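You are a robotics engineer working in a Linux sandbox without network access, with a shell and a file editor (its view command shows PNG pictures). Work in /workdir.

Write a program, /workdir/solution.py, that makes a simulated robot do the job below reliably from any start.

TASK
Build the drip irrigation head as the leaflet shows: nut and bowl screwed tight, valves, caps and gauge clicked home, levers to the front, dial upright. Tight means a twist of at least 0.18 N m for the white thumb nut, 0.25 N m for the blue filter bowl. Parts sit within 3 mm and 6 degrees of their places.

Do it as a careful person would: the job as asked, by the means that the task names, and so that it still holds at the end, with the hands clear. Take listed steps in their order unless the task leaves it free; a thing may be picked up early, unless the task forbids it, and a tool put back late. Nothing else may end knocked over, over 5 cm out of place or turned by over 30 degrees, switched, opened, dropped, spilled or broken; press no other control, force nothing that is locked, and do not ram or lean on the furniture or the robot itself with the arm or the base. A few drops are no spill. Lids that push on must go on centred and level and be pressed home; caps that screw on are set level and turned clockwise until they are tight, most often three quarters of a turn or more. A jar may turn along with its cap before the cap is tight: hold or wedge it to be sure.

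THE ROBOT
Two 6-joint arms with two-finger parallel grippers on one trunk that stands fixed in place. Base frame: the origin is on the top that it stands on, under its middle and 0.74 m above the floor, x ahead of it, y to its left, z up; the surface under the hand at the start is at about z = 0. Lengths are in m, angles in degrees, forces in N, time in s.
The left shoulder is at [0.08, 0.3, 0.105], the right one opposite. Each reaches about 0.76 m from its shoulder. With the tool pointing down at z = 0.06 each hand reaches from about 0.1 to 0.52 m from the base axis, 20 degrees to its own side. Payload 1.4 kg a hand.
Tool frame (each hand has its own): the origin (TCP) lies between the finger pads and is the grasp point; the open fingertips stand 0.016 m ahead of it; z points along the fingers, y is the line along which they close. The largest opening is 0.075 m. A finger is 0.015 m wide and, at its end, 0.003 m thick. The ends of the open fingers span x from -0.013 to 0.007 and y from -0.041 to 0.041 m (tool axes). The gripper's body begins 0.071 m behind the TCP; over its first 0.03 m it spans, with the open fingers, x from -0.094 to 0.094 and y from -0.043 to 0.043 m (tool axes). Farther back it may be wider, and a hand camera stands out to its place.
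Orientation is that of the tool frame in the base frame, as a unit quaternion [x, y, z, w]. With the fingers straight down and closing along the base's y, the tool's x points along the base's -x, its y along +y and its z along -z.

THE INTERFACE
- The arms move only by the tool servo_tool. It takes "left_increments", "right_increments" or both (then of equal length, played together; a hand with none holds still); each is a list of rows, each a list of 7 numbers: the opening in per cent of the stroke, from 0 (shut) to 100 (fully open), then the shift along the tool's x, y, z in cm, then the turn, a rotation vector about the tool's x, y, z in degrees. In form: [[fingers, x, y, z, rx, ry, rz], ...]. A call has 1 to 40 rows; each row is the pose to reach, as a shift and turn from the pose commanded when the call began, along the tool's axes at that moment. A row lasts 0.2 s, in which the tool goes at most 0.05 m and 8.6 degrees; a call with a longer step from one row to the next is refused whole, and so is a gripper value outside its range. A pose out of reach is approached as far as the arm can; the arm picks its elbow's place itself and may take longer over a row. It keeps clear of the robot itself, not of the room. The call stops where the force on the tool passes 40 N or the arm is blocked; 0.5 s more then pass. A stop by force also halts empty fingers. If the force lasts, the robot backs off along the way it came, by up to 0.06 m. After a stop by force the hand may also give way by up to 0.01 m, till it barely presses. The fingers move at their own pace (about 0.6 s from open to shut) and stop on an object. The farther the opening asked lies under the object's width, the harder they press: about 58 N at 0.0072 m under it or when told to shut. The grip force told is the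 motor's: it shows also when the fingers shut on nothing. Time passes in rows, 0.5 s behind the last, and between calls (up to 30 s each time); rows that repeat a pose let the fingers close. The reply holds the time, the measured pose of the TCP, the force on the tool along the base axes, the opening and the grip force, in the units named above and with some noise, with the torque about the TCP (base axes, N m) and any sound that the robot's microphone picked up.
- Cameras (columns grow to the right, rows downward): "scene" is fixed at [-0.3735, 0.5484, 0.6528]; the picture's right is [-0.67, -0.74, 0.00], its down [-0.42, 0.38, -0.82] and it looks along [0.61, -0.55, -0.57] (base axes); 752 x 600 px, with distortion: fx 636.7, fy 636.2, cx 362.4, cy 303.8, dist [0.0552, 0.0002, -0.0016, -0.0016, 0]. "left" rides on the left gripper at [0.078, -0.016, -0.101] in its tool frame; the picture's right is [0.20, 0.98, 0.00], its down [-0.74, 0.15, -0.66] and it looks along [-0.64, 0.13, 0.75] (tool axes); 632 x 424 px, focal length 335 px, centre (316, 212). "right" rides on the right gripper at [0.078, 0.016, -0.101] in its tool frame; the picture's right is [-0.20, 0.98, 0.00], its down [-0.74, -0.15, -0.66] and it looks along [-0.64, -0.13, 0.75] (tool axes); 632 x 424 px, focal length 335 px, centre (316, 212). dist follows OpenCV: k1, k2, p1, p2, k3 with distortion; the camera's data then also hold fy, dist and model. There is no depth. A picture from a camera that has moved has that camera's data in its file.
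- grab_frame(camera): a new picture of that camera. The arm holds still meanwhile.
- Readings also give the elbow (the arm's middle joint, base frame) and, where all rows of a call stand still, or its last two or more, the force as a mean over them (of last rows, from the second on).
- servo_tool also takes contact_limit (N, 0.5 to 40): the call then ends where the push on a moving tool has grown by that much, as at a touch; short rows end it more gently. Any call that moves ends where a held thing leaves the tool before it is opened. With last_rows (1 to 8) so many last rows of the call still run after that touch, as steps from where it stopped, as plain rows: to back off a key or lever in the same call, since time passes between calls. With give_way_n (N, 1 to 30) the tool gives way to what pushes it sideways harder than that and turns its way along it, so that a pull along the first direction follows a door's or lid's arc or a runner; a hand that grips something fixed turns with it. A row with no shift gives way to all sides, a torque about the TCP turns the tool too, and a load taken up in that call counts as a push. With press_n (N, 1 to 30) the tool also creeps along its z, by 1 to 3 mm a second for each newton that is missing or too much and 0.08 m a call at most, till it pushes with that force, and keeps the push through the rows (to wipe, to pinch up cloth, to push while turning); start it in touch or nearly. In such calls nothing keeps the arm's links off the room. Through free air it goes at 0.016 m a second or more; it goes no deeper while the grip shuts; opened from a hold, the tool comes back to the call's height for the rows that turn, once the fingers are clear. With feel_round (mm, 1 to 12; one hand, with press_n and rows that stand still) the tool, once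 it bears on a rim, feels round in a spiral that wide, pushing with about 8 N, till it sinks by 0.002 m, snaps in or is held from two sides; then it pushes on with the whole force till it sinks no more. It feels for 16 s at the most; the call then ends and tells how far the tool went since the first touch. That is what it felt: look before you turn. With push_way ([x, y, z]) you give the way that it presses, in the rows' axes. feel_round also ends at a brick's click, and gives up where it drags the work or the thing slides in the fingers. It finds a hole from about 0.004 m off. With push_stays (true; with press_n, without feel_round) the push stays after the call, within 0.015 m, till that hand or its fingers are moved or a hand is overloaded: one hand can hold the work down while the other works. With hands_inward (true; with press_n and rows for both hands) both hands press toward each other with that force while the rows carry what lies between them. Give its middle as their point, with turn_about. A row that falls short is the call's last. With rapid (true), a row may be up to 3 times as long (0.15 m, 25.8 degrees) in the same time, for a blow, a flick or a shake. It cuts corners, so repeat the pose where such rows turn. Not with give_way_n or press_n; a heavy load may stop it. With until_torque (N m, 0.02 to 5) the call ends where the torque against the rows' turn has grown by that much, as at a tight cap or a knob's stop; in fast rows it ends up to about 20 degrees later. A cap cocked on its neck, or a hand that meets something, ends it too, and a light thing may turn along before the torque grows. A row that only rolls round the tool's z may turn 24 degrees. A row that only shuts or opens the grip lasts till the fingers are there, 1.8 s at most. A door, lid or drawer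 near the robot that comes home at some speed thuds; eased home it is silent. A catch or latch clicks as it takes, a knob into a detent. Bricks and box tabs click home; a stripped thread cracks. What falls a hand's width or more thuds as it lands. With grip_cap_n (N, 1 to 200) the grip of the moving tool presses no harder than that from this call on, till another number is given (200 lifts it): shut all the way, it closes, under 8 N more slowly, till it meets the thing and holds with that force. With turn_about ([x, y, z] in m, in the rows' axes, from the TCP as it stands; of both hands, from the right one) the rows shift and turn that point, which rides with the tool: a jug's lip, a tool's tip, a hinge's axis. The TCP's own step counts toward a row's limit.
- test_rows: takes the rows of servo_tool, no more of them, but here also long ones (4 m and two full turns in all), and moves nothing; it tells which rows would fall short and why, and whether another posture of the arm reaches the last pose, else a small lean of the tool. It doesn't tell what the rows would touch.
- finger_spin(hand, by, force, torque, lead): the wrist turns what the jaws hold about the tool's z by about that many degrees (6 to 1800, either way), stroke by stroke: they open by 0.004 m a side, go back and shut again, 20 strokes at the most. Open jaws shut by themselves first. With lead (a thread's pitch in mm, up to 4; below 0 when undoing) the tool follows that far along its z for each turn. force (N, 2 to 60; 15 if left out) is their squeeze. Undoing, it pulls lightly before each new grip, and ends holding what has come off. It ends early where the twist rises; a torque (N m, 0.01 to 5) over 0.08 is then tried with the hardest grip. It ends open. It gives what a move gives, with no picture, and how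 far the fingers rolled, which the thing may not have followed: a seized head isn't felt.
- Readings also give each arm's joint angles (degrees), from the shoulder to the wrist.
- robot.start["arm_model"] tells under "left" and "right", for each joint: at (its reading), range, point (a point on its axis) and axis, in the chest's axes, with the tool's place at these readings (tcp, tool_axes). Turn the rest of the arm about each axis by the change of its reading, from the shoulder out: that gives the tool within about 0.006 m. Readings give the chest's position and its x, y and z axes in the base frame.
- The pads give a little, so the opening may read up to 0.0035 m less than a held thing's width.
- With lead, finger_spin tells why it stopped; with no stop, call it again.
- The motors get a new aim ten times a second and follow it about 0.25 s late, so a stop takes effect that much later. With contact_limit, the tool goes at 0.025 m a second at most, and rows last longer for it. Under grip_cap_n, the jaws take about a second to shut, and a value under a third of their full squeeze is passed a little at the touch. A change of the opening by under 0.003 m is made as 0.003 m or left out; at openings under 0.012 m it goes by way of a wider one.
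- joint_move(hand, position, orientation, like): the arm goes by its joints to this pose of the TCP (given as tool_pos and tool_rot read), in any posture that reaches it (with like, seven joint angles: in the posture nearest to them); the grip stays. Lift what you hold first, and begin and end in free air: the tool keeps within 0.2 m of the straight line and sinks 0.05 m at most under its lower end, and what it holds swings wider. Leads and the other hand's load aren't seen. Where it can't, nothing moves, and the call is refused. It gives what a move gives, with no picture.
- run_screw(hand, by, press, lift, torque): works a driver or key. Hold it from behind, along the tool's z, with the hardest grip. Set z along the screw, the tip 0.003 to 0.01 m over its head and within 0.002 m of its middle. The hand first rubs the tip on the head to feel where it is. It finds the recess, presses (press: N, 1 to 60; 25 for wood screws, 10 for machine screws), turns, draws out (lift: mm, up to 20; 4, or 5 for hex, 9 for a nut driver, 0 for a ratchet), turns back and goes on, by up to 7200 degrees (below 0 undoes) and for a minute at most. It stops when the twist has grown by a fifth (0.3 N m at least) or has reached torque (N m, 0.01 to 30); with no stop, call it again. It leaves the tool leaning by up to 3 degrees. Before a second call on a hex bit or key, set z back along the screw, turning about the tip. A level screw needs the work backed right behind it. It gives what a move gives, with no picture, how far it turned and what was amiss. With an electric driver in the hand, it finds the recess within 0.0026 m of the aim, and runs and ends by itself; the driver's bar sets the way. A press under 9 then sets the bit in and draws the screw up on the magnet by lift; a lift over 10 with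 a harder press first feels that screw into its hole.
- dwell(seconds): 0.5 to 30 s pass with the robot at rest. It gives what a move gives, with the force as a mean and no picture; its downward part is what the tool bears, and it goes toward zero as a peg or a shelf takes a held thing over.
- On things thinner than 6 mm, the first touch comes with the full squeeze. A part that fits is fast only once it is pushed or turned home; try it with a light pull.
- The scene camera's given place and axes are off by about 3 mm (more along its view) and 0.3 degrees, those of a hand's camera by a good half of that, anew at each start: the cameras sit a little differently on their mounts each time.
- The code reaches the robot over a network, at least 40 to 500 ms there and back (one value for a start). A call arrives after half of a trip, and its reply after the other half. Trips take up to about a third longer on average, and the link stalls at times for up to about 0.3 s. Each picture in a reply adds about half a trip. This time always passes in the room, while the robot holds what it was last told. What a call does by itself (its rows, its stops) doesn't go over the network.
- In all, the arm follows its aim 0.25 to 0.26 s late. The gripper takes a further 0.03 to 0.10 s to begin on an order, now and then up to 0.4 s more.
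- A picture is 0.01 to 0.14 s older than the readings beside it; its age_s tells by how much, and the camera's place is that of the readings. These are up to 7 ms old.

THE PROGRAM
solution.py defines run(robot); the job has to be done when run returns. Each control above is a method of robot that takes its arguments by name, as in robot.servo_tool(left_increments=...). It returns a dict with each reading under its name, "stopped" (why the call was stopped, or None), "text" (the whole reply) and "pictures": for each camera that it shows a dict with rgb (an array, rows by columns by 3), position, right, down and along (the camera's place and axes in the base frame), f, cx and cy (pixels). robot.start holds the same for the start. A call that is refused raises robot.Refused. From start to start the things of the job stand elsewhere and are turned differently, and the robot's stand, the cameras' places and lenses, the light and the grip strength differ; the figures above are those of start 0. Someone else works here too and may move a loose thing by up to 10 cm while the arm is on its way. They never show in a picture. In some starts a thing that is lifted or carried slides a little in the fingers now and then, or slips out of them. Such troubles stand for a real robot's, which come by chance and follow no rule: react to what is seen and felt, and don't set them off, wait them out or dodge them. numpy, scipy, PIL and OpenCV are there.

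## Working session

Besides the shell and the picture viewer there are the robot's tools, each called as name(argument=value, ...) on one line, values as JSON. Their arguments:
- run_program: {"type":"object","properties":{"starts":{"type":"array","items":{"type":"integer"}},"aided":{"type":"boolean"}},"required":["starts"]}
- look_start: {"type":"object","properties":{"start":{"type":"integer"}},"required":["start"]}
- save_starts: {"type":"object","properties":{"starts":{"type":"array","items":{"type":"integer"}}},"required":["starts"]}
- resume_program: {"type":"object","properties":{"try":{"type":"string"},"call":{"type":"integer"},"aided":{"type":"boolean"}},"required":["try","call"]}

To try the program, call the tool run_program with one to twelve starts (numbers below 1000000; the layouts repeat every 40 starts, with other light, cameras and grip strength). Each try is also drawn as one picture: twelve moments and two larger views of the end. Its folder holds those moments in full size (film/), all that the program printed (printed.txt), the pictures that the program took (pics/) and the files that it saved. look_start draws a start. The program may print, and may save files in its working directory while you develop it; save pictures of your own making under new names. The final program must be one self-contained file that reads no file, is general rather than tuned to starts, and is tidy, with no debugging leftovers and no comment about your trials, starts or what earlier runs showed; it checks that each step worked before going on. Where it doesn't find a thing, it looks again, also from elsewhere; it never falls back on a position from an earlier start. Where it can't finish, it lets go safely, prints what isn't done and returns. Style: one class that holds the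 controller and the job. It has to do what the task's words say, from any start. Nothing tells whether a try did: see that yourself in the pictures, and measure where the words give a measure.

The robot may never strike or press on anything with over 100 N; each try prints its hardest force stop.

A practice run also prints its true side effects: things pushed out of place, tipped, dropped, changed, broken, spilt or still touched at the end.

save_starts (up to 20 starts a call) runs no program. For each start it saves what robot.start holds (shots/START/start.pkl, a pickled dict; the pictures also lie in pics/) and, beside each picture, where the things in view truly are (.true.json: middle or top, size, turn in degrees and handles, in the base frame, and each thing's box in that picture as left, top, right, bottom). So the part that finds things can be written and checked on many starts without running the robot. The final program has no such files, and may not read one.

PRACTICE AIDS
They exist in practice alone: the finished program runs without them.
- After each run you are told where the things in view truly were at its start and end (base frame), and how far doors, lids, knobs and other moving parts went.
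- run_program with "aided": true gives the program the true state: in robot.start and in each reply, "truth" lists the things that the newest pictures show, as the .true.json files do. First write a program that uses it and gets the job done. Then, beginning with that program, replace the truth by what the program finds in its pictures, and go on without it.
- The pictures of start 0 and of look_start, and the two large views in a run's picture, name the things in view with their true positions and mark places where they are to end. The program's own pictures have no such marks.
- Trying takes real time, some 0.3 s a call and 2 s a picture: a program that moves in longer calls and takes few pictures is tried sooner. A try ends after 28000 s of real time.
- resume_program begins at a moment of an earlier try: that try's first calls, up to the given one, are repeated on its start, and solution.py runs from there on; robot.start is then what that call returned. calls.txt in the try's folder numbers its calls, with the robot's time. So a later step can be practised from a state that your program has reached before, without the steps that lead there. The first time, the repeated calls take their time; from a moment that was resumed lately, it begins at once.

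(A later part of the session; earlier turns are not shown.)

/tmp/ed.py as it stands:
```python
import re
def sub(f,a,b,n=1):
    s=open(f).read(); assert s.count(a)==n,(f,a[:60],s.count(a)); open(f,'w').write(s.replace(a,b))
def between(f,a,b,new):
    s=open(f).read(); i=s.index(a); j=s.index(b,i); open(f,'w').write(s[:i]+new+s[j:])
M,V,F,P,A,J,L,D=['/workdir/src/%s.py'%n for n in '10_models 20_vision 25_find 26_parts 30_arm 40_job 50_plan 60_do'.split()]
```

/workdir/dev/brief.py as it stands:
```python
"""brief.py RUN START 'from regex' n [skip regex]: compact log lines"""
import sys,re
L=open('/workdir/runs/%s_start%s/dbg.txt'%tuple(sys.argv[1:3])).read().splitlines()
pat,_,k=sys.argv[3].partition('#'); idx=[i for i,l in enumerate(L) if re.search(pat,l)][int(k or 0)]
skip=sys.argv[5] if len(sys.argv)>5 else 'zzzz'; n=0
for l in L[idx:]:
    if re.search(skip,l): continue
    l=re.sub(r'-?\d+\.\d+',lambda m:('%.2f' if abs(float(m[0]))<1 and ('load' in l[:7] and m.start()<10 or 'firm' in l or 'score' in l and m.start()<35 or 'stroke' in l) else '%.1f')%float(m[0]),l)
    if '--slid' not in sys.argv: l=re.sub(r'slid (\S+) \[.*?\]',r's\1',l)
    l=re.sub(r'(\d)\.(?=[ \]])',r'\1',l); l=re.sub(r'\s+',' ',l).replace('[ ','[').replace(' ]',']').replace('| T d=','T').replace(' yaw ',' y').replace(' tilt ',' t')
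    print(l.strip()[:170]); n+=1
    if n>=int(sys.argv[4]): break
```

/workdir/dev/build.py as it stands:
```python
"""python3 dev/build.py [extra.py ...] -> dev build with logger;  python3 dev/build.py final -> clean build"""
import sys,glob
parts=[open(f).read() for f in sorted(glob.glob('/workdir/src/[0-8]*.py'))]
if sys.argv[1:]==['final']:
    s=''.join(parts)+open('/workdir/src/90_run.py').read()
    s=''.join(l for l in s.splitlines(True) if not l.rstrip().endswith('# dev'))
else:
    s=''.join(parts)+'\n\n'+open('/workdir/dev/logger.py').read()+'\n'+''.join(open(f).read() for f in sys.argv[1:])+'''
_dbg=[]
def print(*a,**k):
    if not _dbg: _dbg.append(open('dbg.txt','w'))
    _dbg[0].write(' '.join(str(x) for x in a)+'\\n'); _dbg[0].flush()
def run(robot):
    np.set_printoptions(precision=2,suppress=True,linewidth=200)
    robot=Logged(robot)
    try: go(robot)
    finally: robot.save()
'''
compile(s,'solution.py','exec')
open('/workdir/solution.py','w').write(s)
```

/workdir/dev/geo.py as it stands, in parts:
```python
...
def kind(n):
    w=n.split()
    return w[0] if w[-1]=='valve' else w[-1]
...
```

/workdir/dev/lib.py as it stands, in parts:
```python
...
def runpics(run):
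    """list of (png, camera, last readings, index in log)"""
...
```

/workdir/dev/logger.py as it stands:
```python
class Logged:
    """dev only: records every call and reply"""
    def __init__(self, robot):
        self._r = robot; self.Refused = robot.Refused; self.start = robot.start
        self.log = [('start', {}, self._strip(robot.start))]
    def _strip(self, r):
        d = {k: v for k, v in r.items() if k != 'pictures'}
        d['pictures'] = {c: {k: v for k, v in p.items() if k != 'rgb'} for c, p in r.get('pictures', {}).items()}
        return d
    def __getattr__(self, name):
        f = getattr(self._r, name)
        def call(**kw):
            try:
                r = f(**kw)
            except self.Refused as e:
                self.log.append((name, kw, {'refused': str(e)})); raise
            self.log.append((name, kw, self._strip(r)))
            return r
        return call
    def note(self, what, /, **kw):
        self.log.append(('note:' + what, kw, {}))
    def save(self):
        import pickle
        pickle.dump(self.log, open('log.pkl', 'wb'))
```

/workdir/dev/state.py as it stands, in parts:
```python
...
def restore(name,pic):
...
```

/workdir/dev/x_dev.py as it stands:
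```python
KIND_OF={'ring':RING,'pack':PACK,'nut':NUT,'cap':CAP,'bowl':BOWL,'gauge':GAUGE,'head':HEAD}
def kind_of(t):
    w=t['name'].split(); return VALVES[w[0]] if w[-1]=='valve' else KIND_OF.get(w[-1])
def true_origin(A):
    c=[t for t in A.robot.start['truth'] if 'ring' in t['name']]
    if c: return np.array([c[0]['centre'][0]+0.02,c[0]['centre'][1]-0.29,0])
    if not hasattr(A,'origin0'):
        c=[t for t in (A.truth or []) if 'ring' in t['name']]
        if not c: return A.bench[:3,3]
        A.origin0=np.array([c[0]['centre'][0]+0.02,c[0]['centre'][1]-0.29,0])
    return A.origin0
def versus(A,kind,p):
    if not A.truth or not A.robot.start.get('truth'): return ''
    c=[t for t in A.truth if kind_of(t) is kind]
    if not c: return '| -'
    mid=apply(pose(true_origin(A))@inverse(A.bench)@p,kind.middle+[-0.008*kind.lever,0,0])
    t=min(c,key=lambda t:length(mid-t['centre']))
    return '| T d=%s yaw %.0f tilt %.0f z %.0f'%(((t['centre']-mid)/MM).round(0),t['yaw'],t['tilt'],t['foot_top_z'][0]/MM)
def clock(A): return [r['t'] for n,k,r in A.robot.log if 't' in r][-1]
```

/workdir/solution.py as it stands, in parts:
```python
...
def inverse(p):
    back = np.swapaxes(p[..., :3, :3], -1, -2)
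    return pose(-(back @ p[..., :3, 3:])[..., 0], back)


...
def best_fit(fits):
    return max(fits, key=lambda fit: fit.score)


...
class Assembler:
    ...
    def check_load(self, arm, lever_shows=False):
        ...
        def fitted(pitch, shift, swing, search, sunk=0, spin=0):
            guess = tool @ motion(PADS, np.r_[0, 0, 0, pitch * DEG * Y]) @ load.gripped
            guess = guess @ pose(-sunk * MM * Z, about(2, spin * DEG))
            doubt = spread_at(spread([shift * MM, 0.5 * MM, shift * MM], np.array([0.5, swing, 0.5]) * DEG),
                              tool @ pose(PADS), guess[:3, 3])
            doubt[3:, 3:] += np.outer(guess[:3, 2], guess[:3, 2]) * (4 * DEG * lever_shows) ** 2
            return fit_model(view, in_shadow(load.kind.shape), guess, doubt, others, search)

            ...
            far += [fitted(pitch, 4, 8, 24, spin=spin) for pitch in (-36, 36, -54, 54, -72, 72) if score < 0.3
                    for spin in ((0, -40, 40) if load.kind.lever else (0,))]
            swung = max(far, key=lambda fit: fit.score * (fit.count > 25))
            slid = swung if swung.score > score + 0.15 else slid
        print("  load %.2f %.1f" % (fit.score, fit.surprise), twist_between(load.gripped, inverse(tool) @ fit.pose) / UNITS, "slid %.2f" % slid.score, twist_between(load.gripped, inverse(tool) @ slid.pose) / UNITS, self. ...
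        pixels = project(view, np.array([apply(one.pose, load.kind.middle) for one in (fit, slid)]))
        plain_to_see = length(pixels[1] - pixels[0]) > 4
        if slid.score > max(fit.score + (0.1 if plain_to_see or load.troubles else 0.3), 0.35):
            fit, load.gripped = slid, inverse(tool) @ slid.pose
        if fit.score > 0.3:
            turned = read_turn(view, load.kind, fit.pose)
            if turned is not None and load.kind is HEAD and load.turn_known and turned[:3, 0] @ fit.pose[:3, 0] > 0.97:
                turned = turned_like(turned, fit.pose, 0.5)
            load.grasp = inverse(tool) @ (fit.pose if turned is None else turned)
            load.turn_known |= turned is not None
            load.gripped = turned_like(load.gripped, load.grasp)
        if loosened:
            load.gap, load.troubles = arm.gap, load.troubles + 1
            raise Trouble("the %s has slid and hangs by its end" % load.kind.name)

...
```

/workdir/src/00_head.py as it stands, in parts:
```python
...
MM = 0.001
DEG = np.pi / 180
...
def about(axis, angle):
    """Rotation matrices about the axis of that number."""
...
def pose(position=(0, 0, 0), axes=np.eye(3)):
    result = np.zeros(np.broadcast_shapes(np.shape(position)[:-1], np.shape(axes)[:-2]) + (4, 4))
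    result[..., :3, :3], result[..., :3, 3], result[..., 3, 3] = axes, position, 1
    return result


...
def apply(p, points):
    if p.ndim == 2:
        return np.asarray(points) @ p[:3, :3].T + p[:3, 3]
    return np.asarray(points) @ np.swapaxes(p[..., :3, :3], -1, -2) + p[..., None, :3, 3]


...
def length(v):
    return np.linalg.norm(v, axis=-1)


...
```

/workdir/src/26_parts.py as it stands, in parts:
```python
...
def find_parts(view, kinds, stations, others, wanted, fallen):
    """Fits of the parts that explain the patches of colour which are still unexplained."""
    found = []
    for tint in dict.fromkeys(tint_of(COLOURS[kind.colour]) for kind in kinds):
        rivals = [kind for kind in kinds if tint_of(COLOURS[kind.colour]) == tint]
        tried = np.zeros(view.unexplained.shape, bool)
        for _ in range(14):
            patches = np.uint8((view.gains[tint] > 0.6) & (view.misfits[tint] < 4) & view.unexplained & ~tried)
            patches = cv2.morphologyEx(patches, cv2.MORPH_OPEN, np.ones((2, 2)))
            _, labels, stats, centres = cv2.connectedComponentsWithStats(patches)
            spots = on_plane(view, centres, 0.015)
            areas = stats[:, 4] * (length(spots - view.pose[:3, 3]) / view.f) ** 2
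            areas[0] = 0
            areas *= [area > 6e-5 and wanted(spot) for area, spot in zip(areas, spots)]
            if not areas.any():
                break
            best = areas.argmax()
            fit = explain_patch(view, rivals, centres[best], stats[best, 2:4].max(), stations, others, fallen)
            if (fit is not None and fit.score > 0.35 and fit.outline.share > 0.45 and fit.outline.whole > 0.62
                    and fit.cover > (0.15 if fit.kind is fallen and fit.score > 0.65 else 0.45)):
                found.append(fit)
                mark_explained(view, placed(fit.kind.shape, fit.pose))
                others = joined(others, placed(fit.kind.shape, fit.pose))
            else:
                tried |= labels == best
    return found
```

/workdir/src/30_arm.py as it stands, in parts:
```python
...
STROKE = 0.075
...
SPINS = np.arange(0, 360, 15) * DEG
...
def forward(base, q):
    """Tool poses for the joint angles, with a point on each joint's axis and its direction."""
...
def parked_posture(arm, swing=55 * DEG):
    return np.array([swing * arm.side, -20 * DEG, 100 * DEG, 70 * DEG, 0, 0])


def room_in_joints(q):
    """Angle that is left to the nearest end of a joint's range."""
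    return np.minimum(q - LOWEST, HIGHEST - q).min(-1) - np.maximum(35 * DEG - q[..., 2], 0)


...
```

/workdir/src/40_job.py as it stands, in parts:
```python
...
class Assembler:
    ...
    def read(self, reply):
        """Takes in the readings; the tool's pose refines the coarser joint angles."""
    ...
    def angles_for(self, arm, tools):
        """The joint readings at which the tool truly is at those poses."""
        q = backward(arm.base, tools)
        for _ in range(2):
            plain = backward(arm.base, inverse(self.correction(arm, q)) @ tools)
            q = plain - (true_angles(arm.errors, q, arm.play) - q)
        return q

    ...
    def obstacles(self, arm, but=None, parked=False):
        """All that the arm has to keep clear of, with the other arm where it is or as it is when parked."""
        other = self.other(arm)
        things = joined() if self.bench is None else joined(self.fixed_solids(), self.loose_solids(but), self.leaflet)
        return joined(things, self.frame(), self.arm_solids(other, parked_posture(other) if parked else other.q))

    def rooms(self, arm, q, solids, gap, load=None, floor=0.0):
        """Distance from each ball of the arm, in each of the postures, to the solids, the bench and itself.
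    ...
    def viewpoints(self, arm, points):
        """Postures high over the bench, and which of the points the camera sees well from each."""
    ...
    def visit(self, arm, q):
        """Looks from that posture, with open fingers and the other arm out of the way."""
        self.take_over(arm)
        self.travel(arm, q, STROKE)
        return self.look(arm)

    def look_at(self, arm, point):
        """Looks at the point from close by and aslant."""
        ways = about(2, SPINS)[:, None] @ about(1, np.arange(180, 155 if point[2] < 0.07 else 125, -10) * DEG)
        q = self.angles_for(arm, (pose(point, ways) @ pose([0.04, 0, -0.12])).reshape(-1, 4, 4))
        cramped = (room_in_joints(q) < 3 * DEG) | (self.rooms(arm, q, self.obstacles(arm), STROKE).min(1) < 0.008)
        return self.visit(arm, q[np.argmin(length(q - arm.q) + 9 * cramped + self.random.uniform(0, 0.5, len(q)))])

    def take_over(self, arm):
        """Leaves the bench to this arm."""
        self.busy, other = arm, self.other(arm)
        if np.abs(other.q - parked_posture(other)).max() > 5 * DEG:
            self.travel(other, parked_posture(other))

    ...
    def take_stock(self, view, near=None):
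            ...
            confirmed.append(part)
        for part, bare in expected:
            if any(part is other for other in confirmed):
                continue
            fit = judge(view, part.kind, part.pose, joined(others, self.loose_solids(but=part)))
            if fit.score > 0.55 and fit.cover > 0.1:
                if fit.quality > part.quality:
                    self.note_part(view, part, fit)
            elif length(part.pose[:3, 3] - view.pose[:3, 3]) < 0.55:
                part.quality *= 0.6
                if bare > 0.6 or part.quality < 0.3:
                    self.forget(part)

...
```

View /workdir/v/a.png

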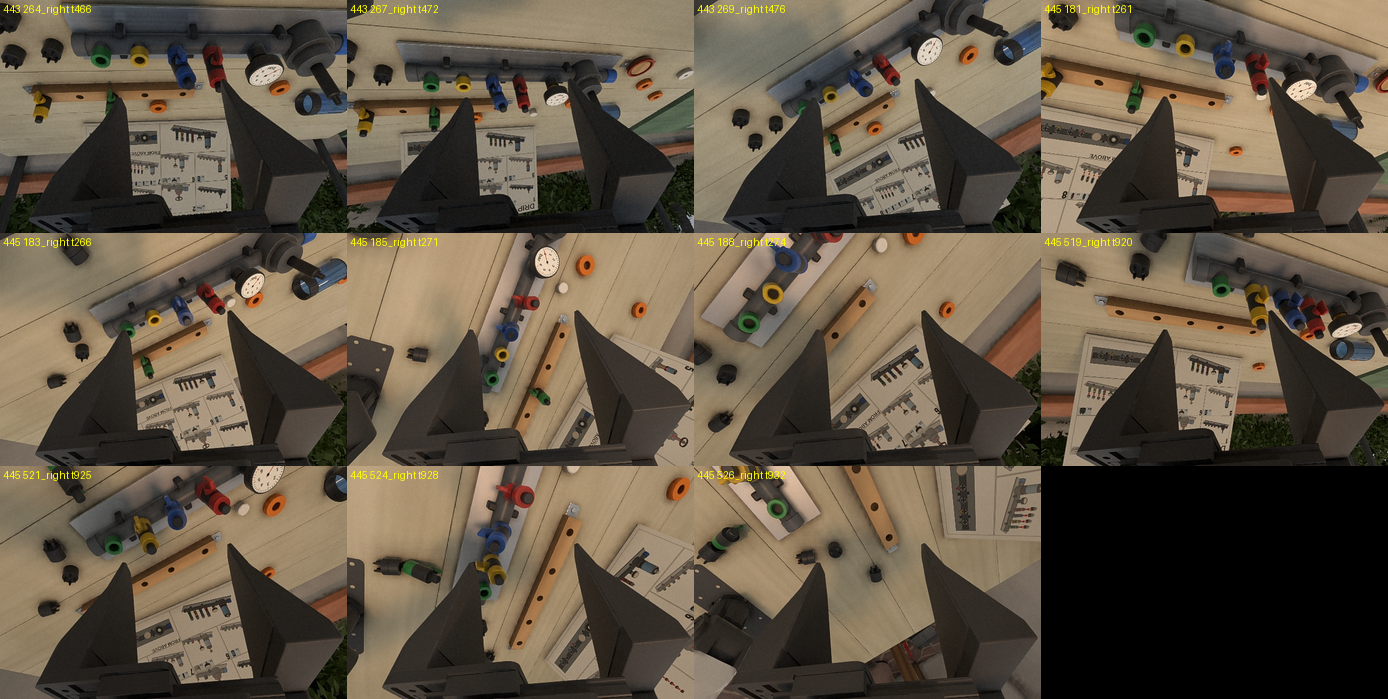

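```bash
cd /workdir/dev; cat state.py | head -50; cat fp.py | head -30; python3 - <<'E'
import pickle,numpy as np
L=pickle.load(open('/workdir/runs/039_start430/log.pkl','rb'))
np.set_printoptions(precision=1,suppress=True,linewidth=200)
for n,k,r in L:
    if 't' in r: t=r['t']
    if 250<t<275:
        if n=='note:aim': print('   aim',np.degrees(k['aim']),'q',np.degrees(k['q']))
        elif 't' in r: print(t,n,r['text'][:150].replace('\n',' '))
E
```

```text
"""restore(run,pic): an Assembler as it was at that look, and the view"""
from ov import *
class R:
    def note(self,*a,**k): pass
def restore(name,pic):
    run=sorted(glob.glob(f'/workdir/runs/{name}*'),key=len)[0]; pics,L=runpics(run)
    r=R(); r.start=dict(L[0][2]); r.start['pictures']={c:loadpic(f'{run}/pics/000_{c}.png') for c in ('scene','left','right')}
    A=Assembler(r); A.versus=lambda *a:''
    f,c,last,i=[p for p in pics if int(os.path.basename(p[0]).split('_')[0])==pic][0]
    j=[k for k in range(i+1,i+3) if L[k][0]=='note:look'][0]; n=L[j][1]
    A.read(last)
    for arm in A.arms:
        for x in L[:j+1]:
            if x[0]=='note:look' and x[1]['arm']==arm.name and x[1]['sighting'] is not None:
                arm.sightings.append(x[1]['sighting'])
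                if len(arm.sightings)<8: calibrate(arm)
        if arm.sightings: calibrate(arm); calibrate(arm)
        arm.aim=arm.q.copy()
    A.bench,A.leaflet=n['bench'],n['leaflet']; A.make_seats()
    A.parts=[SimpleNamespace(kind=KN[k],pose=P,fitted=ft,quality=2.0,turn_known=True) for k,P,ft in n['parts']]
    for p in A.parts:
        if p.fitted: min((s for s in A.seats if s.kind is p.kind and not s.done),key=lambda s:length(s.pose[:3,3]-p.pose[:3,3])).done=True
    arm=A.busy=[a for a in A.arms if a.name==n['arm']][0]; arm.q,arm.play=n['q'],n['play']
    if n['load']:
        arm.load=SimpleNamespace(kind=KN[n['load'][0]],grasp=n['load'][1],gripped=n['load'][1],turn_known=True,troubles=0,fitted=False,quality=2.0,gap=arm.gap)
    v=view_of(f,n); v.robot=n['robot']; v.anchored=n['anchored']; A.truth=L[i][2].get('truth')
    return A,arm,v
"""fp.py RUNPATTERN n: false finds in ordinary pictures, without and with the search for fallen parts"""
from state import *
import time
exec(open("x_dev.py").read().split("def true_origin")[0])
rng=np.random.default_rng(0); tot={0:[0,0,0],1:[0,0,0]}
for run in sorted(glob.glob('/workdir/runs/%s*'%sys.argv[1])):
    if not os.path.exists(run+'/log.pkl'): continue
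    pics,L=runpics(run); name=os.path.basename(run)
    ring=[t for n,k,r in L for t in (r.get('truth') or []) if 'ring' in t['name']][0]; o=np.array([ring['centre'][0]+0.02,ring['centre'][1]-0.29,0])
    good=[(f,i) for f,c,r,i in pics[12:] if c!='scene' and any(L[k][0]=='note:look' and not L[k][1]['load'] for k in range(i+1,min(i+3,len(L))))]
    for g in rng.choice(len(good),int(sys.argv[2]),replace=False):
        pic=int(os.path.basename(good[g][0]).split('_')[0]); A,arm,v=restore(name,pic); fitted=[p for p in A.parts if p.fitted]
        seat=next((s for s in A.seats if not s.done),None)
        if seat is None or len(A.truth or [])>=16 and 0: continue
        for mode in (0,1):
            A.parts=list(fitted); A.fallen=seat.kind if mode else None; A.places_used=[seat.final]*mode; t=time.time(); A.take_stock(v); tot[mode][2]+=time.time()-t
            tr=[x for x in A.truth or [] if kind_of(x) is seat.kind]
            for p in A.loose_parts(seat.kind):
                if p.quality<=0.9: continue
                mid=apply(inverse(A.bench)@p.pose,p.kind.middle+[-0.008*p.kind.lever,0,0]); x=min(tr,key=lambda x:length(x['centre']-o-mid),default=None)
                tilt=np.arccos(p.pose[2,2].clip(-1,1))/DEG
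                e=99 if x is None else length(x['centre']-o-mid)/MM; te=99 if x is None else min(abs(tilt-x['tilt']),abs(180-tilt-x['tilt']) if p.kind in (PACK,NUT,RING) else 99)
                bad=int(e>6 or te>8); tot[mode][bad]+=1
                if bad: print(name,pic,'mode',mode,p.kind.name,(mid/MM).round(0),'err %.0f tilt %.0f terr %.0f q %.1f'%(e,tilt,te,p.quality),len(A.truth),flush=True)
print(tot)
254.5 servo_tool t: 254.5 left_tool_pos: [0.2177, 0.3132, 0.1548] left_tool_rot: [-0.238, 0.965, 0.032, 0.108] left_ft_force: [-0.1, -0.9, 1.2] left_mean force: [-0.13
   aim [  4.9 -25.8 117.6  77.8  -4.9 -21.8] q [  5.  -26.2 116.9  77.6  -5.4 -22.1]
256.6 servo_tool t: 256.6 left_tool_pos: [0.2179, 0.3132, 0.1545] left_tool_rot: [-0.236, 0.965, 0.033, 0.106] left_ft_force: [-0.5, 1.2, 9.4] left_mean force: [-0.72,
   aim [  4.8 -25.2 118.6  76.2  -6.2 -21.6] q [  4.9 -26.  116.8  77.7  -5.5 -22. ]
258.0 servo_tool t: 258.0 left_tool_pos: [0.2214, 0.3075, 0.1546] left_tool_rot: [-0.234, 0.966, 0.017, 0.111] left_ft_force: [-0.5, -0.4, 9.1] left_mean force: [-0.64
   aim [  4.8 -25.2 118.6  76.2  -6.2 -21.6] q [  4.6 -25.9 116.8  77.   -3.9 -22.3]
261.7 servo_tool t: 261.7 left_tool_pos: [0.2185, 0.3048, 0.2127] left_tool_rot: [-0.234, 0.958, 0.004, 0.163] left_ft_force: [-0.1, 1.2, -2.1] left_mean force: [-0.22
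   aim [  4.1 -28.3 103.6  85.6  -3.1 -23.1] q [  4.1 -27.8 104.3  85.1  -3.6 -22.7]
262.9 joint_move t: 262.9 left_tool_pos: [0.2185, 0.3052, 0.2127] left_tool_rot: [-0.234, 0.958, 0.005, 0.163] left_ft_force: [0.0, -0.5, 0.7] left_wrist_torque: [0.02
264.8 servo_tool t: 264.8 left_tool_pos: [0.2297, 0.2975, 0.1961] left_tool_rot: [-0.234, 0.969, -0.01, 0.075] left_ft_force: [-0.9, -1.0, -3.0] left_mean force: [-1.4
   aim [  5.1 -18.5 101.8  87.8   0.5 -21.9] q [  4.7 -18.7 102.9  87.2  -0.1 -22.5]
269.0 servo_tool t: 269.0 left_tool_pos: [0.2255, 0.2972, 0.2534] left_tool_rot: [-0.229, 0.941, -0.05, 0.245] left_ft_force: [0.2, -1.9, -2.3] left_mean force: [0.26,
   aim [  7.5 -31.6  97.4  84.9   3.2 -20.4] q [  6.7 -31.2  97.9  84.5   2.1 -21.2]
272.2 servo_tool t: 272.2 left_tool_pos: [0.4437, 0.3347, 0.0787] left_tool_rot: [-0.109, 0.987, 0.025, 0.119] left_ft_force: [-4.3, 0.1, -2.0] left_mean force: [-3.97
   aim [ 4.3 22.7 87.2 55.3 -3.6 -7. ] q [ 4.6 22.3 87.5 56.6 -3.2 -7.6]
```

```bash
cd /workdir/dev; cat > lookat.py <<'E'
from state import *
seen={}
for run in sorted(glob.glob('/workdir/runs/03[0-9]_start*')):
    if not os.path.exists(run+'/log.pkl'): continue
    L=pickle.load(open(run+'/log.pkl','rb')); b=[k for n,k,r in L if n=='note:bench']
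    if not b: continue
    key=tuple((b[0]['bench'][:2,3]/0.025).round())
    if key in seen: continue
    pics,L=runpics(run); pic=int(os.path.basename(pics[14][0]).split('_')[0])
    try: A,arm,v=restore(os.path.basename(run),pic)
    except Exception as e: continue
    seen[key]=1; out=[]; A.parts=[]
    for a in A.arms: a.q=parked_posture(a)
    for i in (0,1,4,5,6,8,7,9,12,13,16):
        s=A.seats[i]; point=s.pose[:3,3]+0.01*Z if i==0 else apply(s.loose.pose,s.kind.middle); r=[]
        for arm in A.arms:
            ways = about(2, SPINS)[:, None] @ about(1, np.arange(180, 155 if point[2] < 0.07 else 125, -10) * DEG)
            q = A.angles_for(arm, (pose(point, ways) @ pose([0.04, 0, -0.12])).reshape(-1, 4, 4))
            ok=(room_in_joints(q) > 3 * DEG) & (A.rooms(arm, q, A.obstacles(arm), STROKE).min(1) > 0.008); r.append(ok.sum())
        out.append('%s %d/%d'%(s.kind.name[:4],*r))
    print(np.array(key)*0.025,' '.join(out),flush=True)
E
OMP_NUM_THREADS=1 python3 lookat.py
```

```text
[0.225 0.275] ring 5/0 pack 4/2 pack 0/0 nut 0/0 bowl 0/0 cap 0/0 gaug 0/0 red  0/13 gree 20/26 head 0/10 head 10/22
[0.25  0.025] ring 20/5 pack 28/25 pack 11/19 nut 6/17 bowl 11/19 cap 3/14 gaug 19/7 red  38/33 gree 28/23 head 29/27 head 22/14
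[0.275 0.025] ring 12/6 pack 19/24 pack 7/19 nut 7/17 bowl 7/19 cap 2/15 gaug 14/7 red  29/36 gree 27/28 head 26/27 head 21/14
[ 0.275 -0.075] ring 19/15 pack 37/37 pack 25/27 nut 19/24 bowl 25/27 cap 15/19 gaug 15/18 red  29/40 gree 15/10 head 27/25 head 13/2
[ 0.275 -0.175] ring 12/18 pack 32/34 pack 25/25 nut 19/20 bowl 25/25 cap 17/16 gaug 6/15 red  18/16 gree 6/9 head 17/5 head 3/2
[0.225 0.175] ring 0/0 pack 0/8 pack 0/6 nut 0/4 bowl 0/6 cap 0/3 gaug 0/0 red  8/23 gree 37/29 head 2/19 head 24/23
[0.275 0.225] ring 13/0 pack 11/4 pack 2/2 nut 0/2 bowl 2/2 cap 0/2 gaug 5/0 red  14/18 gree 34/37 head 2/15 head 26/28
[0.25  0.225] ring 13/0 pack 10/3 pack 2/2 nut 1/2 bowl 2/2 cap 0/1 gaug 7/0 red  14/19 gree 35/32 head 3/15 head 25/25
[0.275 0.125] ring 8/0 pack 8/14 pack 2/10 nut 0/9 bowl 2/10 cap 0/8 gaug 10/4 red  25/29 gree 32/34 head 18/23 head 25/25
[ 0.275 -0.025] ring 17/7 pack 30/29 pack 19/24 nut 14/21 bowl 19/25 cap 10/17 gaug 14/14 red  31/37 gree 20/17 head 26/28 head 17/5
[ 0.275 -0.15 ] ring 13/15 pack 32/32 pack 26/24 nut 20/17 bowl 26/24 cap 17/16 gaug 6/13 red  18/15 gree 6/8 head 17/6 head 3/1
[ 0.275 -0.   ] ring 12/7 pack 23/28 pack 15/22 nut 12/19 bowl 15/22 cap 8/17 gaug 8/12 red  27/33 gree 19/16 head 23/24 head 16/5
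[ 0.275 -0.275] ring 5/20 pack 27/33 pack 20/16 nut 18/10 bowl 20/16 cap 16/7 gaug 0/14 red  6/7 gree 0/31 head 7/1 head 0/12
[0.275 0.25 ] ring 12/0 pack 10/4 pack 2/3 nut 0/3 bowl 2/3 cap 0/2 gaug 6/0 red  14/20 gree 35/32 head 2/17 head 25/25
[ 0.25  -0.075] ring 19/11 pack 37/33 pack 26/23 nut 19/19 bowl 26/23 cap 15/19 gaug 15/14 red  30/31 gree 15/9 head 27/22 head 13/2
[ 0.275 -0.05 ] ring 20/10 pack 40/33 pack 25/24 nut 21/19 bowl 26/24 cap 15/19 gaug 16/14 red  29/31 gree 13/11 head 28/22 head 12/3
[ 0.25  -0.275] ring 6/21 pack 29/33 pack 21/16 nut 20/9 bowl 21/16 cap 17/5 gaug 0/14 red  6/7 gree 0/31 head 7/0 head 0/15
[0.225 0.075] ring 3/3 pack 0/16 pack 0/15 nut 0/12 bowl 0/15 cap 0/9 gaug 15/7 red  34/31 gree 31/30 head 23/24 head 25/17
[0.25  0.125] ring 6/0 pack 7/14 pack 2/10 nut 1/9 bowl 2/10 cap 0/8 gaug 6/4 red  22/30 gree 29/33 head 16/23 head 23/24
[ 0.25 -0.  ] ring 12/7 pack 23/28 pack 15/22 nut 11/19 bowl 15/22 cap 8/17 gaug 7/12 red  27/34 gree 19/16 head 23/23 head 16/5
```

```bash
cd /workdir && python3 - <<'E'
exec(open('/tmp/ed.py').read())
between(J,'''        """Looks at the point from close by and aslant."""''','''    def take_over(''','''        """Looks at the point from close by and aslant, or from as near as the arm has room to."""
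        ways = about(2, SPINS)[:, None] @ about(1, np.arange(180, 155 if point[2] < 0.07 else 125, -10) * DEG)
        q = self.angles_for(arm, (pose(point, ways) @ pose([0.04, 0, -0.12])).reshape(-1, 4, 4))
        q = q[(room_in_joints(q) > 3 * DEG) & (self.rooms(arm, q, self.obstacles(arm), STROKE).min(1) > 0.008)]
        if not len(q):
            q, seen = self.viewpoints(arm, point[None])
            away = length((forward(arm.base, q)[0] @ arm.mount)[:, :3, 3] - point)
            q = q[np.argsort(away + ~seen[:, 0])[:8]]
        return self.visit(arm, q[np.argmin(length(q - arm.q) + self.random.uniform(0, 0.5, len(q)))])

''')
sub(J,'''            elif length(part.pose[:3, 3] - view.pose[:3, 3]) < 0.55:
                part.quality *= 0.6
''','''            elif length(part.pose[:3, 3] - view.pose[:3, 3]) < 0.55:
                part.quality *= 0.85 if fit.score > 0.5 and fit.cover > 0 else 0.6
''')
sub(P,'''fit.kind is fallen and fit.score > 0.65 else''','''fit.kind is fallen and fit.score > 0.56 else''')
E
cd dev; cat > lookat2.py <<'E'
from state import *
for name in ('039_start430','033_start182','033_start198'):
    if not glob.glob('/workdir/runs/'+name): continue
    pics,L=runpics('/workdir/runs/'+name); pic=int(os.path.basename(pics[14][0]).split('_')[0]); A,arm,v=restore(name,pic); A.parts=[]
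    for a in A.arms: a.q=parked_posture(a)
    arm=A.arms[0]; print(name,A.bench[:2,3])
    for i in (0,1,4,5,8,7):
        s=A.seats[i]; point=s.pose[:3,3]+0.01*Z if i==0 else apply(s.loose.pose,s.kind.middle)
        q,seen=A.viewpoints(arm,point[None]); cam=(forward(arm.base,q)[0]@arm.mount)[:,:3,3]-point; away=length(cam); k=np.argsort(away+~seen[:,0])[:8]
        print(' ',s.kind.name,len(q),seen.sum(),(away[k]/MM).round(0),(np.arccos(cam[k,2]/away[k])/DEG).round(0))
E
OMP_NUM_THREADS=1 python3 lookat2.py; grep -h "  ring " ../runs/03[0-9]_start{30,70,110,150,190,230,270,430}/dbg.txt 2>/dev/null | cut -c1-150
```

```text
039_start430 [0.2257 0.1836]
  ring 821 43 [264. 265. 266. 270. 273. 278. 281. 285.] [13. 33.  7. 23. 31. 24. 16. 25.]
  pack 763 33 [236. 236. 246. 247. 252. 255. 258. 259.] [25. 17. 18. 16. 22. 20. 25. 26.]
  pack 762 24 [222. 226. 246. 252. 257. 262. 264. 267.] [ 7. 37. 13. 47. 42. 38. 29.  7.]
  nut 836 32 [156. 159. 168. 172. 178. 180. 183. 187.] [33. 33. 39. 28. 19. 29. 12. 17.]
  cap 839 19 [154. 155. 163. 175. 186. 187. 190. 196.] [25. 13.  7. 37. 31. 24.  4. 28.]
  gauge 795 51 [249. 249. 250. 256. 264. 268. 269. 271.] [14. 11. 23. 32. 37. 27. 41. 19.]
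033_start182 [0.2714 0.0289]
  ring 790 67 [241. 254. 258. 260. 263. 264. 269. 273.] [23. 11. 11. 33.  4. 29.  6.  4.]
  pack 725 79 [238. 240. 241. 247. 252. 255. 263. 264.] [ 5. 32. 34. 17. 37. 33. 10. 30.]
  pack 731 55 [178. 195. 196. 199. 202. 203. 204. 206.] [ 9. 33. 27. 32. 34. 12. 39. 34.]
  nut 802 67 [163. 165. 171. 179. 183. 184. 185. 186.] [26. 20. 32. 32. 34. 44. 23. 32.]
  cap 795 45 [152. 154. 156. 157. 161. 164. 168. 168.] [42.  6.  6. 41. 40. 38.  8. 15.]
  gauge 748 79 [222. 256. 257. 259. 259. 262. 263. 264.] [15. 32. 35. 31. 34. 31. 34. 25.]
033_start198 [ 0.2669 -0.0765]
  ring 684 83 [234. 254. 267. 272. 273. 275. 278. 281.] [22. 22. 34. 32. 22. 36. 15. 27.]
  pack 643 93 [227. 229. 232. 232. 247. 249. 251. 252.] [27. 19. 14. 18. 12.  7. 35. 19.]
  pack 645 72 [181. 194. 199. 213. 218. 218. 226. 227.] [ 7. 24. 15. 23. 43. 38. 14. 41.]
  nut 676 77 [173. 181. 181. 186. 187. 192. 193. 195.] [16. 18. 15. 21. 20. 31. 16. 33.]
  cap 672 64 [141. 158. 165. 166. 171. 182. 184. 188.] [ 6. 19. 44.  8. 21. 22. 22. 12.]
  gauge 642 74 [256. 262. 262. 265. 268. 270. 271. 276.] [25. 32. 32.  3.  4. 15. 39. 40.]
  ring 0.47 0.80 n 160 tilt 29 high 44 z 64.3 | T d=[-3. -2. 14.] yaw -158 tilt 30 z 46
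  ring pressed left True [ 4.49  2.74  2.65 -1.02  0.26 -0.59] [-3.3 -2.9 -0.6] | T d=[ 0.  0. 11.] yaw -155 tilt 12 z 54
  ring 0.47 0.79 n 154 tilt 13 high 46 z 61.5 | T d=[ 0.  0. 11.] yaw -155 tilt 12 z 54
  ring pressed left False [-1.68  0.42  3.43 -0.17 -0.19  0.03] [-2.6 -1.3  8. ] | T d=[ 1.  0. -0.] yaw -156 tilt 0 z 50
  ring 0.64 0.64 n 109 tilt 6 high -66 z 51.8 | T d=[ 1.  0. -0.] yaw -156 tilt 0 z 50
```

```bash
cd /workdir/dev; (OMP_NUM_THREADS=1 timeout 550 python3 fp.py 034 10 > /tmp/fp1.txt 2>&1 &); OMP_NUM_THREADS=1 timeout 550 python3 fp.py 033 10 > /tmp/fp2.txt 2>&1; sleep 20; cat /tmp/fp1.txt /tmp/fp2.txt | cut -c1-150
```

```text
034_start243 231 mode 0 nut [160. -67.  18.] err 287 tilt 90 terr 90 q 0.9 16
034_start243 231 mode 1 nut [160. -67.  18.] err 287 tilt 90 terr 90 q 0.9 16
034_start245 652 mode 0 head [  72. -379.   12.] err 147 tilt 90 terr 0 q 1.1 16
034_start245 652 mode 1 head [  72. -379.   12.] err 147 tilt 90 terr 0 q 1.1 16
034_start245 788 mode 0 head [  73. -379.   13.] err 285 tilt 93 terr 92 q 2.9 16
034_start245 788 mode 1 head [  73. -379.   13.] err 285 tilt 93 terr 92 q 2.9 16
034_start251 408 mode 1 bowl [ -6. 139. 117.] err 9 tilt 3 terr 3 q 1.2 16
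034_start251 616 mode 0 head [  33. -269.   13.] err 151 tilt 91 terr 91 q 2.0 16
034_start251 616 mode 1 head [  33. -269.   13.] err 151 tilt 91 terr 91 q 2.0 16
034_start278 650 mode 0 head [ -99. -363.   13.] err 151 tilt 89 terr 1 q 3.3 16
034_start278 650 mode 1 head [ -99. -363.   13.] err 151 tilt 89 terr 1 q 3.3 16
034_start278 592 mode 0 head [ -99. -364.   13.] err 60 tilt 93 terr 93 q 2.7 16
034_start278 592 mode 1 head [ -99. -364.   13.] err 60 tilt 93 terr 93 q 2.7 16
034_start278 407 mode 0 gauge [126.  14.  18.] err 8 tilt 59 terr 9 q 2.7 16
{0: [87, 7, 131.8443479537964], 1: [109, 7, 208.68986105918884]}
033_start173 674 mode 0 head [ -52. -340.   17.] err 246 tilt 0 terr 2 q 2.4 16
033_start173 674 mode 1 head [ -52. -340.   17.] err 246 tilt 0 terr 2 q 2.4 16
033_start182 45 mode 0 ring [-19. 290.  19.] err 4 tilt 10 terr 10 q 1.6 16
033_start182 45 mode 1 ring [-19. 290.  22.] err 7 tilt 6 terr 6 q 1.8 16
033_start228 50 mode 1 ring [-23. 286.  24.] err 11 tilt 4 terr 4 q 1.0 16
{0: [90, 2, 130.47650909423828], 1: [113, 3, 194.9083936214447]}
```

```bash
cd /workdir && python3 - <<'E'
exec(open('/tmp/ed.py').read())
sub(J,'''            away = length((forward(arm.base, q)[0] @ arm.mount)[:, :3, 3] - point)
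            q = q[np.argsort(away + ~seen[:, 0])[:8]]
''','''            away = (forward(arm.base, q)[0] @ arm.mount)[:, :3, 3] - point
            q = q[np.argsort(length(away) + away[:, 2] + ~seen[:, 0])[:6]]
''')
E
python3 dev/brief.py 039 415 '== green' 34 | cut -c1-170; echo; python3 dev/brief.py 039 415 'DROP blue' 60 | grep -v "sunk\|over rim\|look " | cut -c1-170
```

```text
== green valve t 906 cpu 52 wall 878
seen green valve q 2.1 turn_known True T[0 -1 -0] y-90 t0 z 8
plan left 1.4 lean 5 change [-1.9 0.3 4.9 -0.9 -2.8 0.9]
at grasp [-0.0 0.3 1.4 -0.5 0.1 0.1] -1.2
DROP green valve t 931 [129 -190 21]
load 0.10 0.8 [-0.1 -0.3 -0.1 0.4 -0.1 2.3] s0.4 T[1 2 -13] y-110 t3 z 24
load 0.49 1.4 [0.2 -0.5 0.1 0.6 0.5 0.1] s0.5 T[1 3 -1] y-113 t1 z 65
to final [275.2 65.7 46] lean 6
load 0.51 1.2 [-0.1 -0.5 0.1 0.6 0.2 -0.1] s0.5 T[1 3 -1] y-113 t3 z 65
over rim 58 [-0.1 0.4 20.8 -1.4 -1.5 0.2]
sunk 0 [0.6 0.2 4.4 -0.2 -0.3 -0.1] 9.7 T[1 3 4] y-113 t1 z 50
! 965.3 None snap [-0.1 -0.1 22.2]
pushed 24 [-0.1 -0.1 22.2] [275.4 66.2 43.6] T[1 2 1] y-113 t1 z 45
== head t 974 cpu 54 wall 941
seen head q 3.9 turn_known True T[1 0 -0] y-95 t0 z 0
plan left 1.0 lean 0 change [-0.4 0.7 -2.1 0.6 -0.1 -3.9]
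at grasp [0.7 1.1 1.4 -0.1 0.2 0.0] 0.8
DROP head t 997 [-72 -258 10]
load 0.11 1.1 [-0.7 0.2 -0.4 -0.0 -0.1 0] s0.6 T[-1 0 -10] y-91 t1 z 114
to final [274.1 221.7 102] lean 2
load 0.67 0.5 [-0.0 0.0 0.2 -0.1 -0.4 0.1] s0.7 T[2 -1 -2] y-91 t2 z 116
over rim 112 [-0.0 -0.1 15.8 -1.0 -3.1 -1.0]
sunk 0 [0.0 -0.4 7.4 -0.3 -1.0 -0.6] 9.3 T[1 -0 6] y-90 t2 z 108
sunk 3 [-0.3 -0.3 5.3 -0.2 -0.9 -0.5] 11.6 T[1 -0 4] y-90 t3 z 106
! 1028.2 None snap [0.1 0.4 25]
pushed 24 [0.1 0.4 25] [273.3 221.2 100.1] T[1 0 -0] y-90 t2 z 100
== head t 1036 cpu 60 wall 1009
seen head q 3.4 turn_known True T[-0 -1 -1] y-83 t0 z 0
plan left 1.3 lean 0 change [-0.5 -5.1 3.5 -1.6 -0.4 -0.3]
at grasp [0.1 0.3 1.1 -0.2 0.2 0.1] 0.1
DROP head t 1059 [-88 -343 123]
! 1060.9 None thud [0.7 -3.2 -0.4]
! 1062.8 None thud, thud [0.6 -1.5 -0.7]
Trouble: the head slipped out of the fingers.

DROP blue valve t 341 [4 -74 90]
Trouble: the blue valve slipped out of the fingers.
seen blue valve q 3.9 turn_known True T[0 0 -1] y-41 t90 z -7
plan left 11.7 lean 31 change [2.3 -3.3 -0.8 3.3 3.6 0.7]
at grasp [-0.1 1.0 0.6 -0.2 0.3 -0.0] 3.3
load 0.77 2.1 [-0.1 0.5 -0.7 4.2 -0.1 3.1] s0.8 T[0 1 -1] y-44 t90 z 20
load 0.70 2.3 [0.4 0.2 -1.4 -0.0 2.5 0.1] s0.7 T[1 1 0] y-136 t1 z 33
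load 0.77 1.4 [-0.3 0.4 -0.6 -0.1 -0.5 0.3] s0.8 T[0 0 -1] y13 t88 z 22
to spare [134.9 134.8 11.2] lean 30
down [-0.3 3.2 5.8 0.5 0.2 0.3] 6.6 T[-1 4 5] y-5 t91 z -1
down [-0.6 3.0 5.8 0.5 0.1 0.1] 5.2 T[-1 4 5] y-5 t91 z -1
down [-0.5 3.0 5.8 0.6 0.1 0.0] 7.4 T[-1 4 5] y-6 t91 z -1
seen blue valve q 3.6 turn_known True T[0 1 1] y0 t90 z -7
plan left 11.5 lean 30 change [1.4 -0.7 2.5 -9.1 8.7 -1.7]
slip in 0.0 [1.3 -1.3 -0.9 -0.2 0.4 -0.1] [1.6 1.2 0.1] [-0.3 4.3 0.6] [20.9]
slip in 0 [0.4 0.3 -0.6 0.4 -0 -0.2] [0 0.4 0.7] [0.8 -5.5 -0.8] [15.7]
load 0.77 2.5 [-0.0 -0.3 -1.4 1.5 -0.1 0.3] s0.8 T[-0 1 -1] y3 t89 z 20
load 0.73 2.2 [0.3 -0.3 -1.6 0.3 1.7 -0.6] s0.7 T[1 -0 -0] y-150 t1 z 31
load 0.79 1.9 [0.2 -0.2 -1.6 0.2 0.5 -0.5] s0.8 T[-1 -0 -2] y130 t88 z 21
to spare [27.2 583.3 11.2] lean 30
down [-0.5 -1.9 1.3 -0.6 0.1 -0.2] 3.8 T[-1 -2 0] y120 t90 z -5
seen blue valve q 4.0 turn_known True T[-0 -1 0] y119 t90 z -7
plan left 11.1 lean 31 change [4.4 2.8 -3.3 5.8 4.6 1.2]
at grasp [0.5 0.0 0.5 -0.5 0.3 -0.8] 0.5
load 0.80 2.7 [0.5 -0.1 -0.8 -0.2 -0.6 -0.5] s0.8 T[-0 -0 -2] y117 t90 z 22
load 0.70 2.2 [1.2 -0.1 -1.8 0.3 0.8 -0.2] s0.7 T[0 0 0] y-136 t0 z 33
to spare [404.3 197.6 8] lean 60
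load 0.70 2.3 [1.3 0.1 -2 0.3 0.9 -0.0] s0.7 T[2 1 -0] y-135 t1 z 24
load 0.70 2.3 [1.4 0.2 -2.1 0.1 1.0 0.1] s0.7 T[1 1 -0] y-134 t1 z 23
load 0.71 2.2 [1.4 0.3 -2.0 0.1 1.0 0.0] s0.7 T[1 2 -0] y-134 t1 z 23
load 0.70 2.3 [1.4 0.3 -2.1 0.1 1.1 0.0] s0.7 T[2 1 0] y-134 t1 z 23
load 0.71 2.3 [1.5 0.3 -2.3 0.1 1.3 0.1] s0.7 T[1 1 0] y-134 t1 z 26
load 0.71 2.4 [1.5 0.3 -2.3 0.1 1.2 0.2] s0.7 T[1 2 -0] y-134 t1 z 22
```

```bash
cd /workdir && python3 - <<'E'
exec(open('/tmp/ed.py').read())
sub(D,'''            fit, load.gripped = slid, inverse(tool) @ slid.pose
''','''            fit, load.gripped = slid, inverse(tool) @ slid.pose
            if lever_shows:
                fit = best_fit(fitted(0, 0.8, 1.2, 0, spin=spin) for spin in range(-24, 25, 8))
''')
E
python3 dev/build.py final && python3 dev/names.py | grep -v "unused local"; awk 'length>120' solution.py; python3 -c "import ast;ast.parse(open('solution.py').read())"; wc solution.py; diff v/final_035.py solution.py | grep -c '^[<>]'; cp solution.py v/final_040.py; cp -r src src_bak_040
```

```text
  2453  16480 133054 solution.py
249
```

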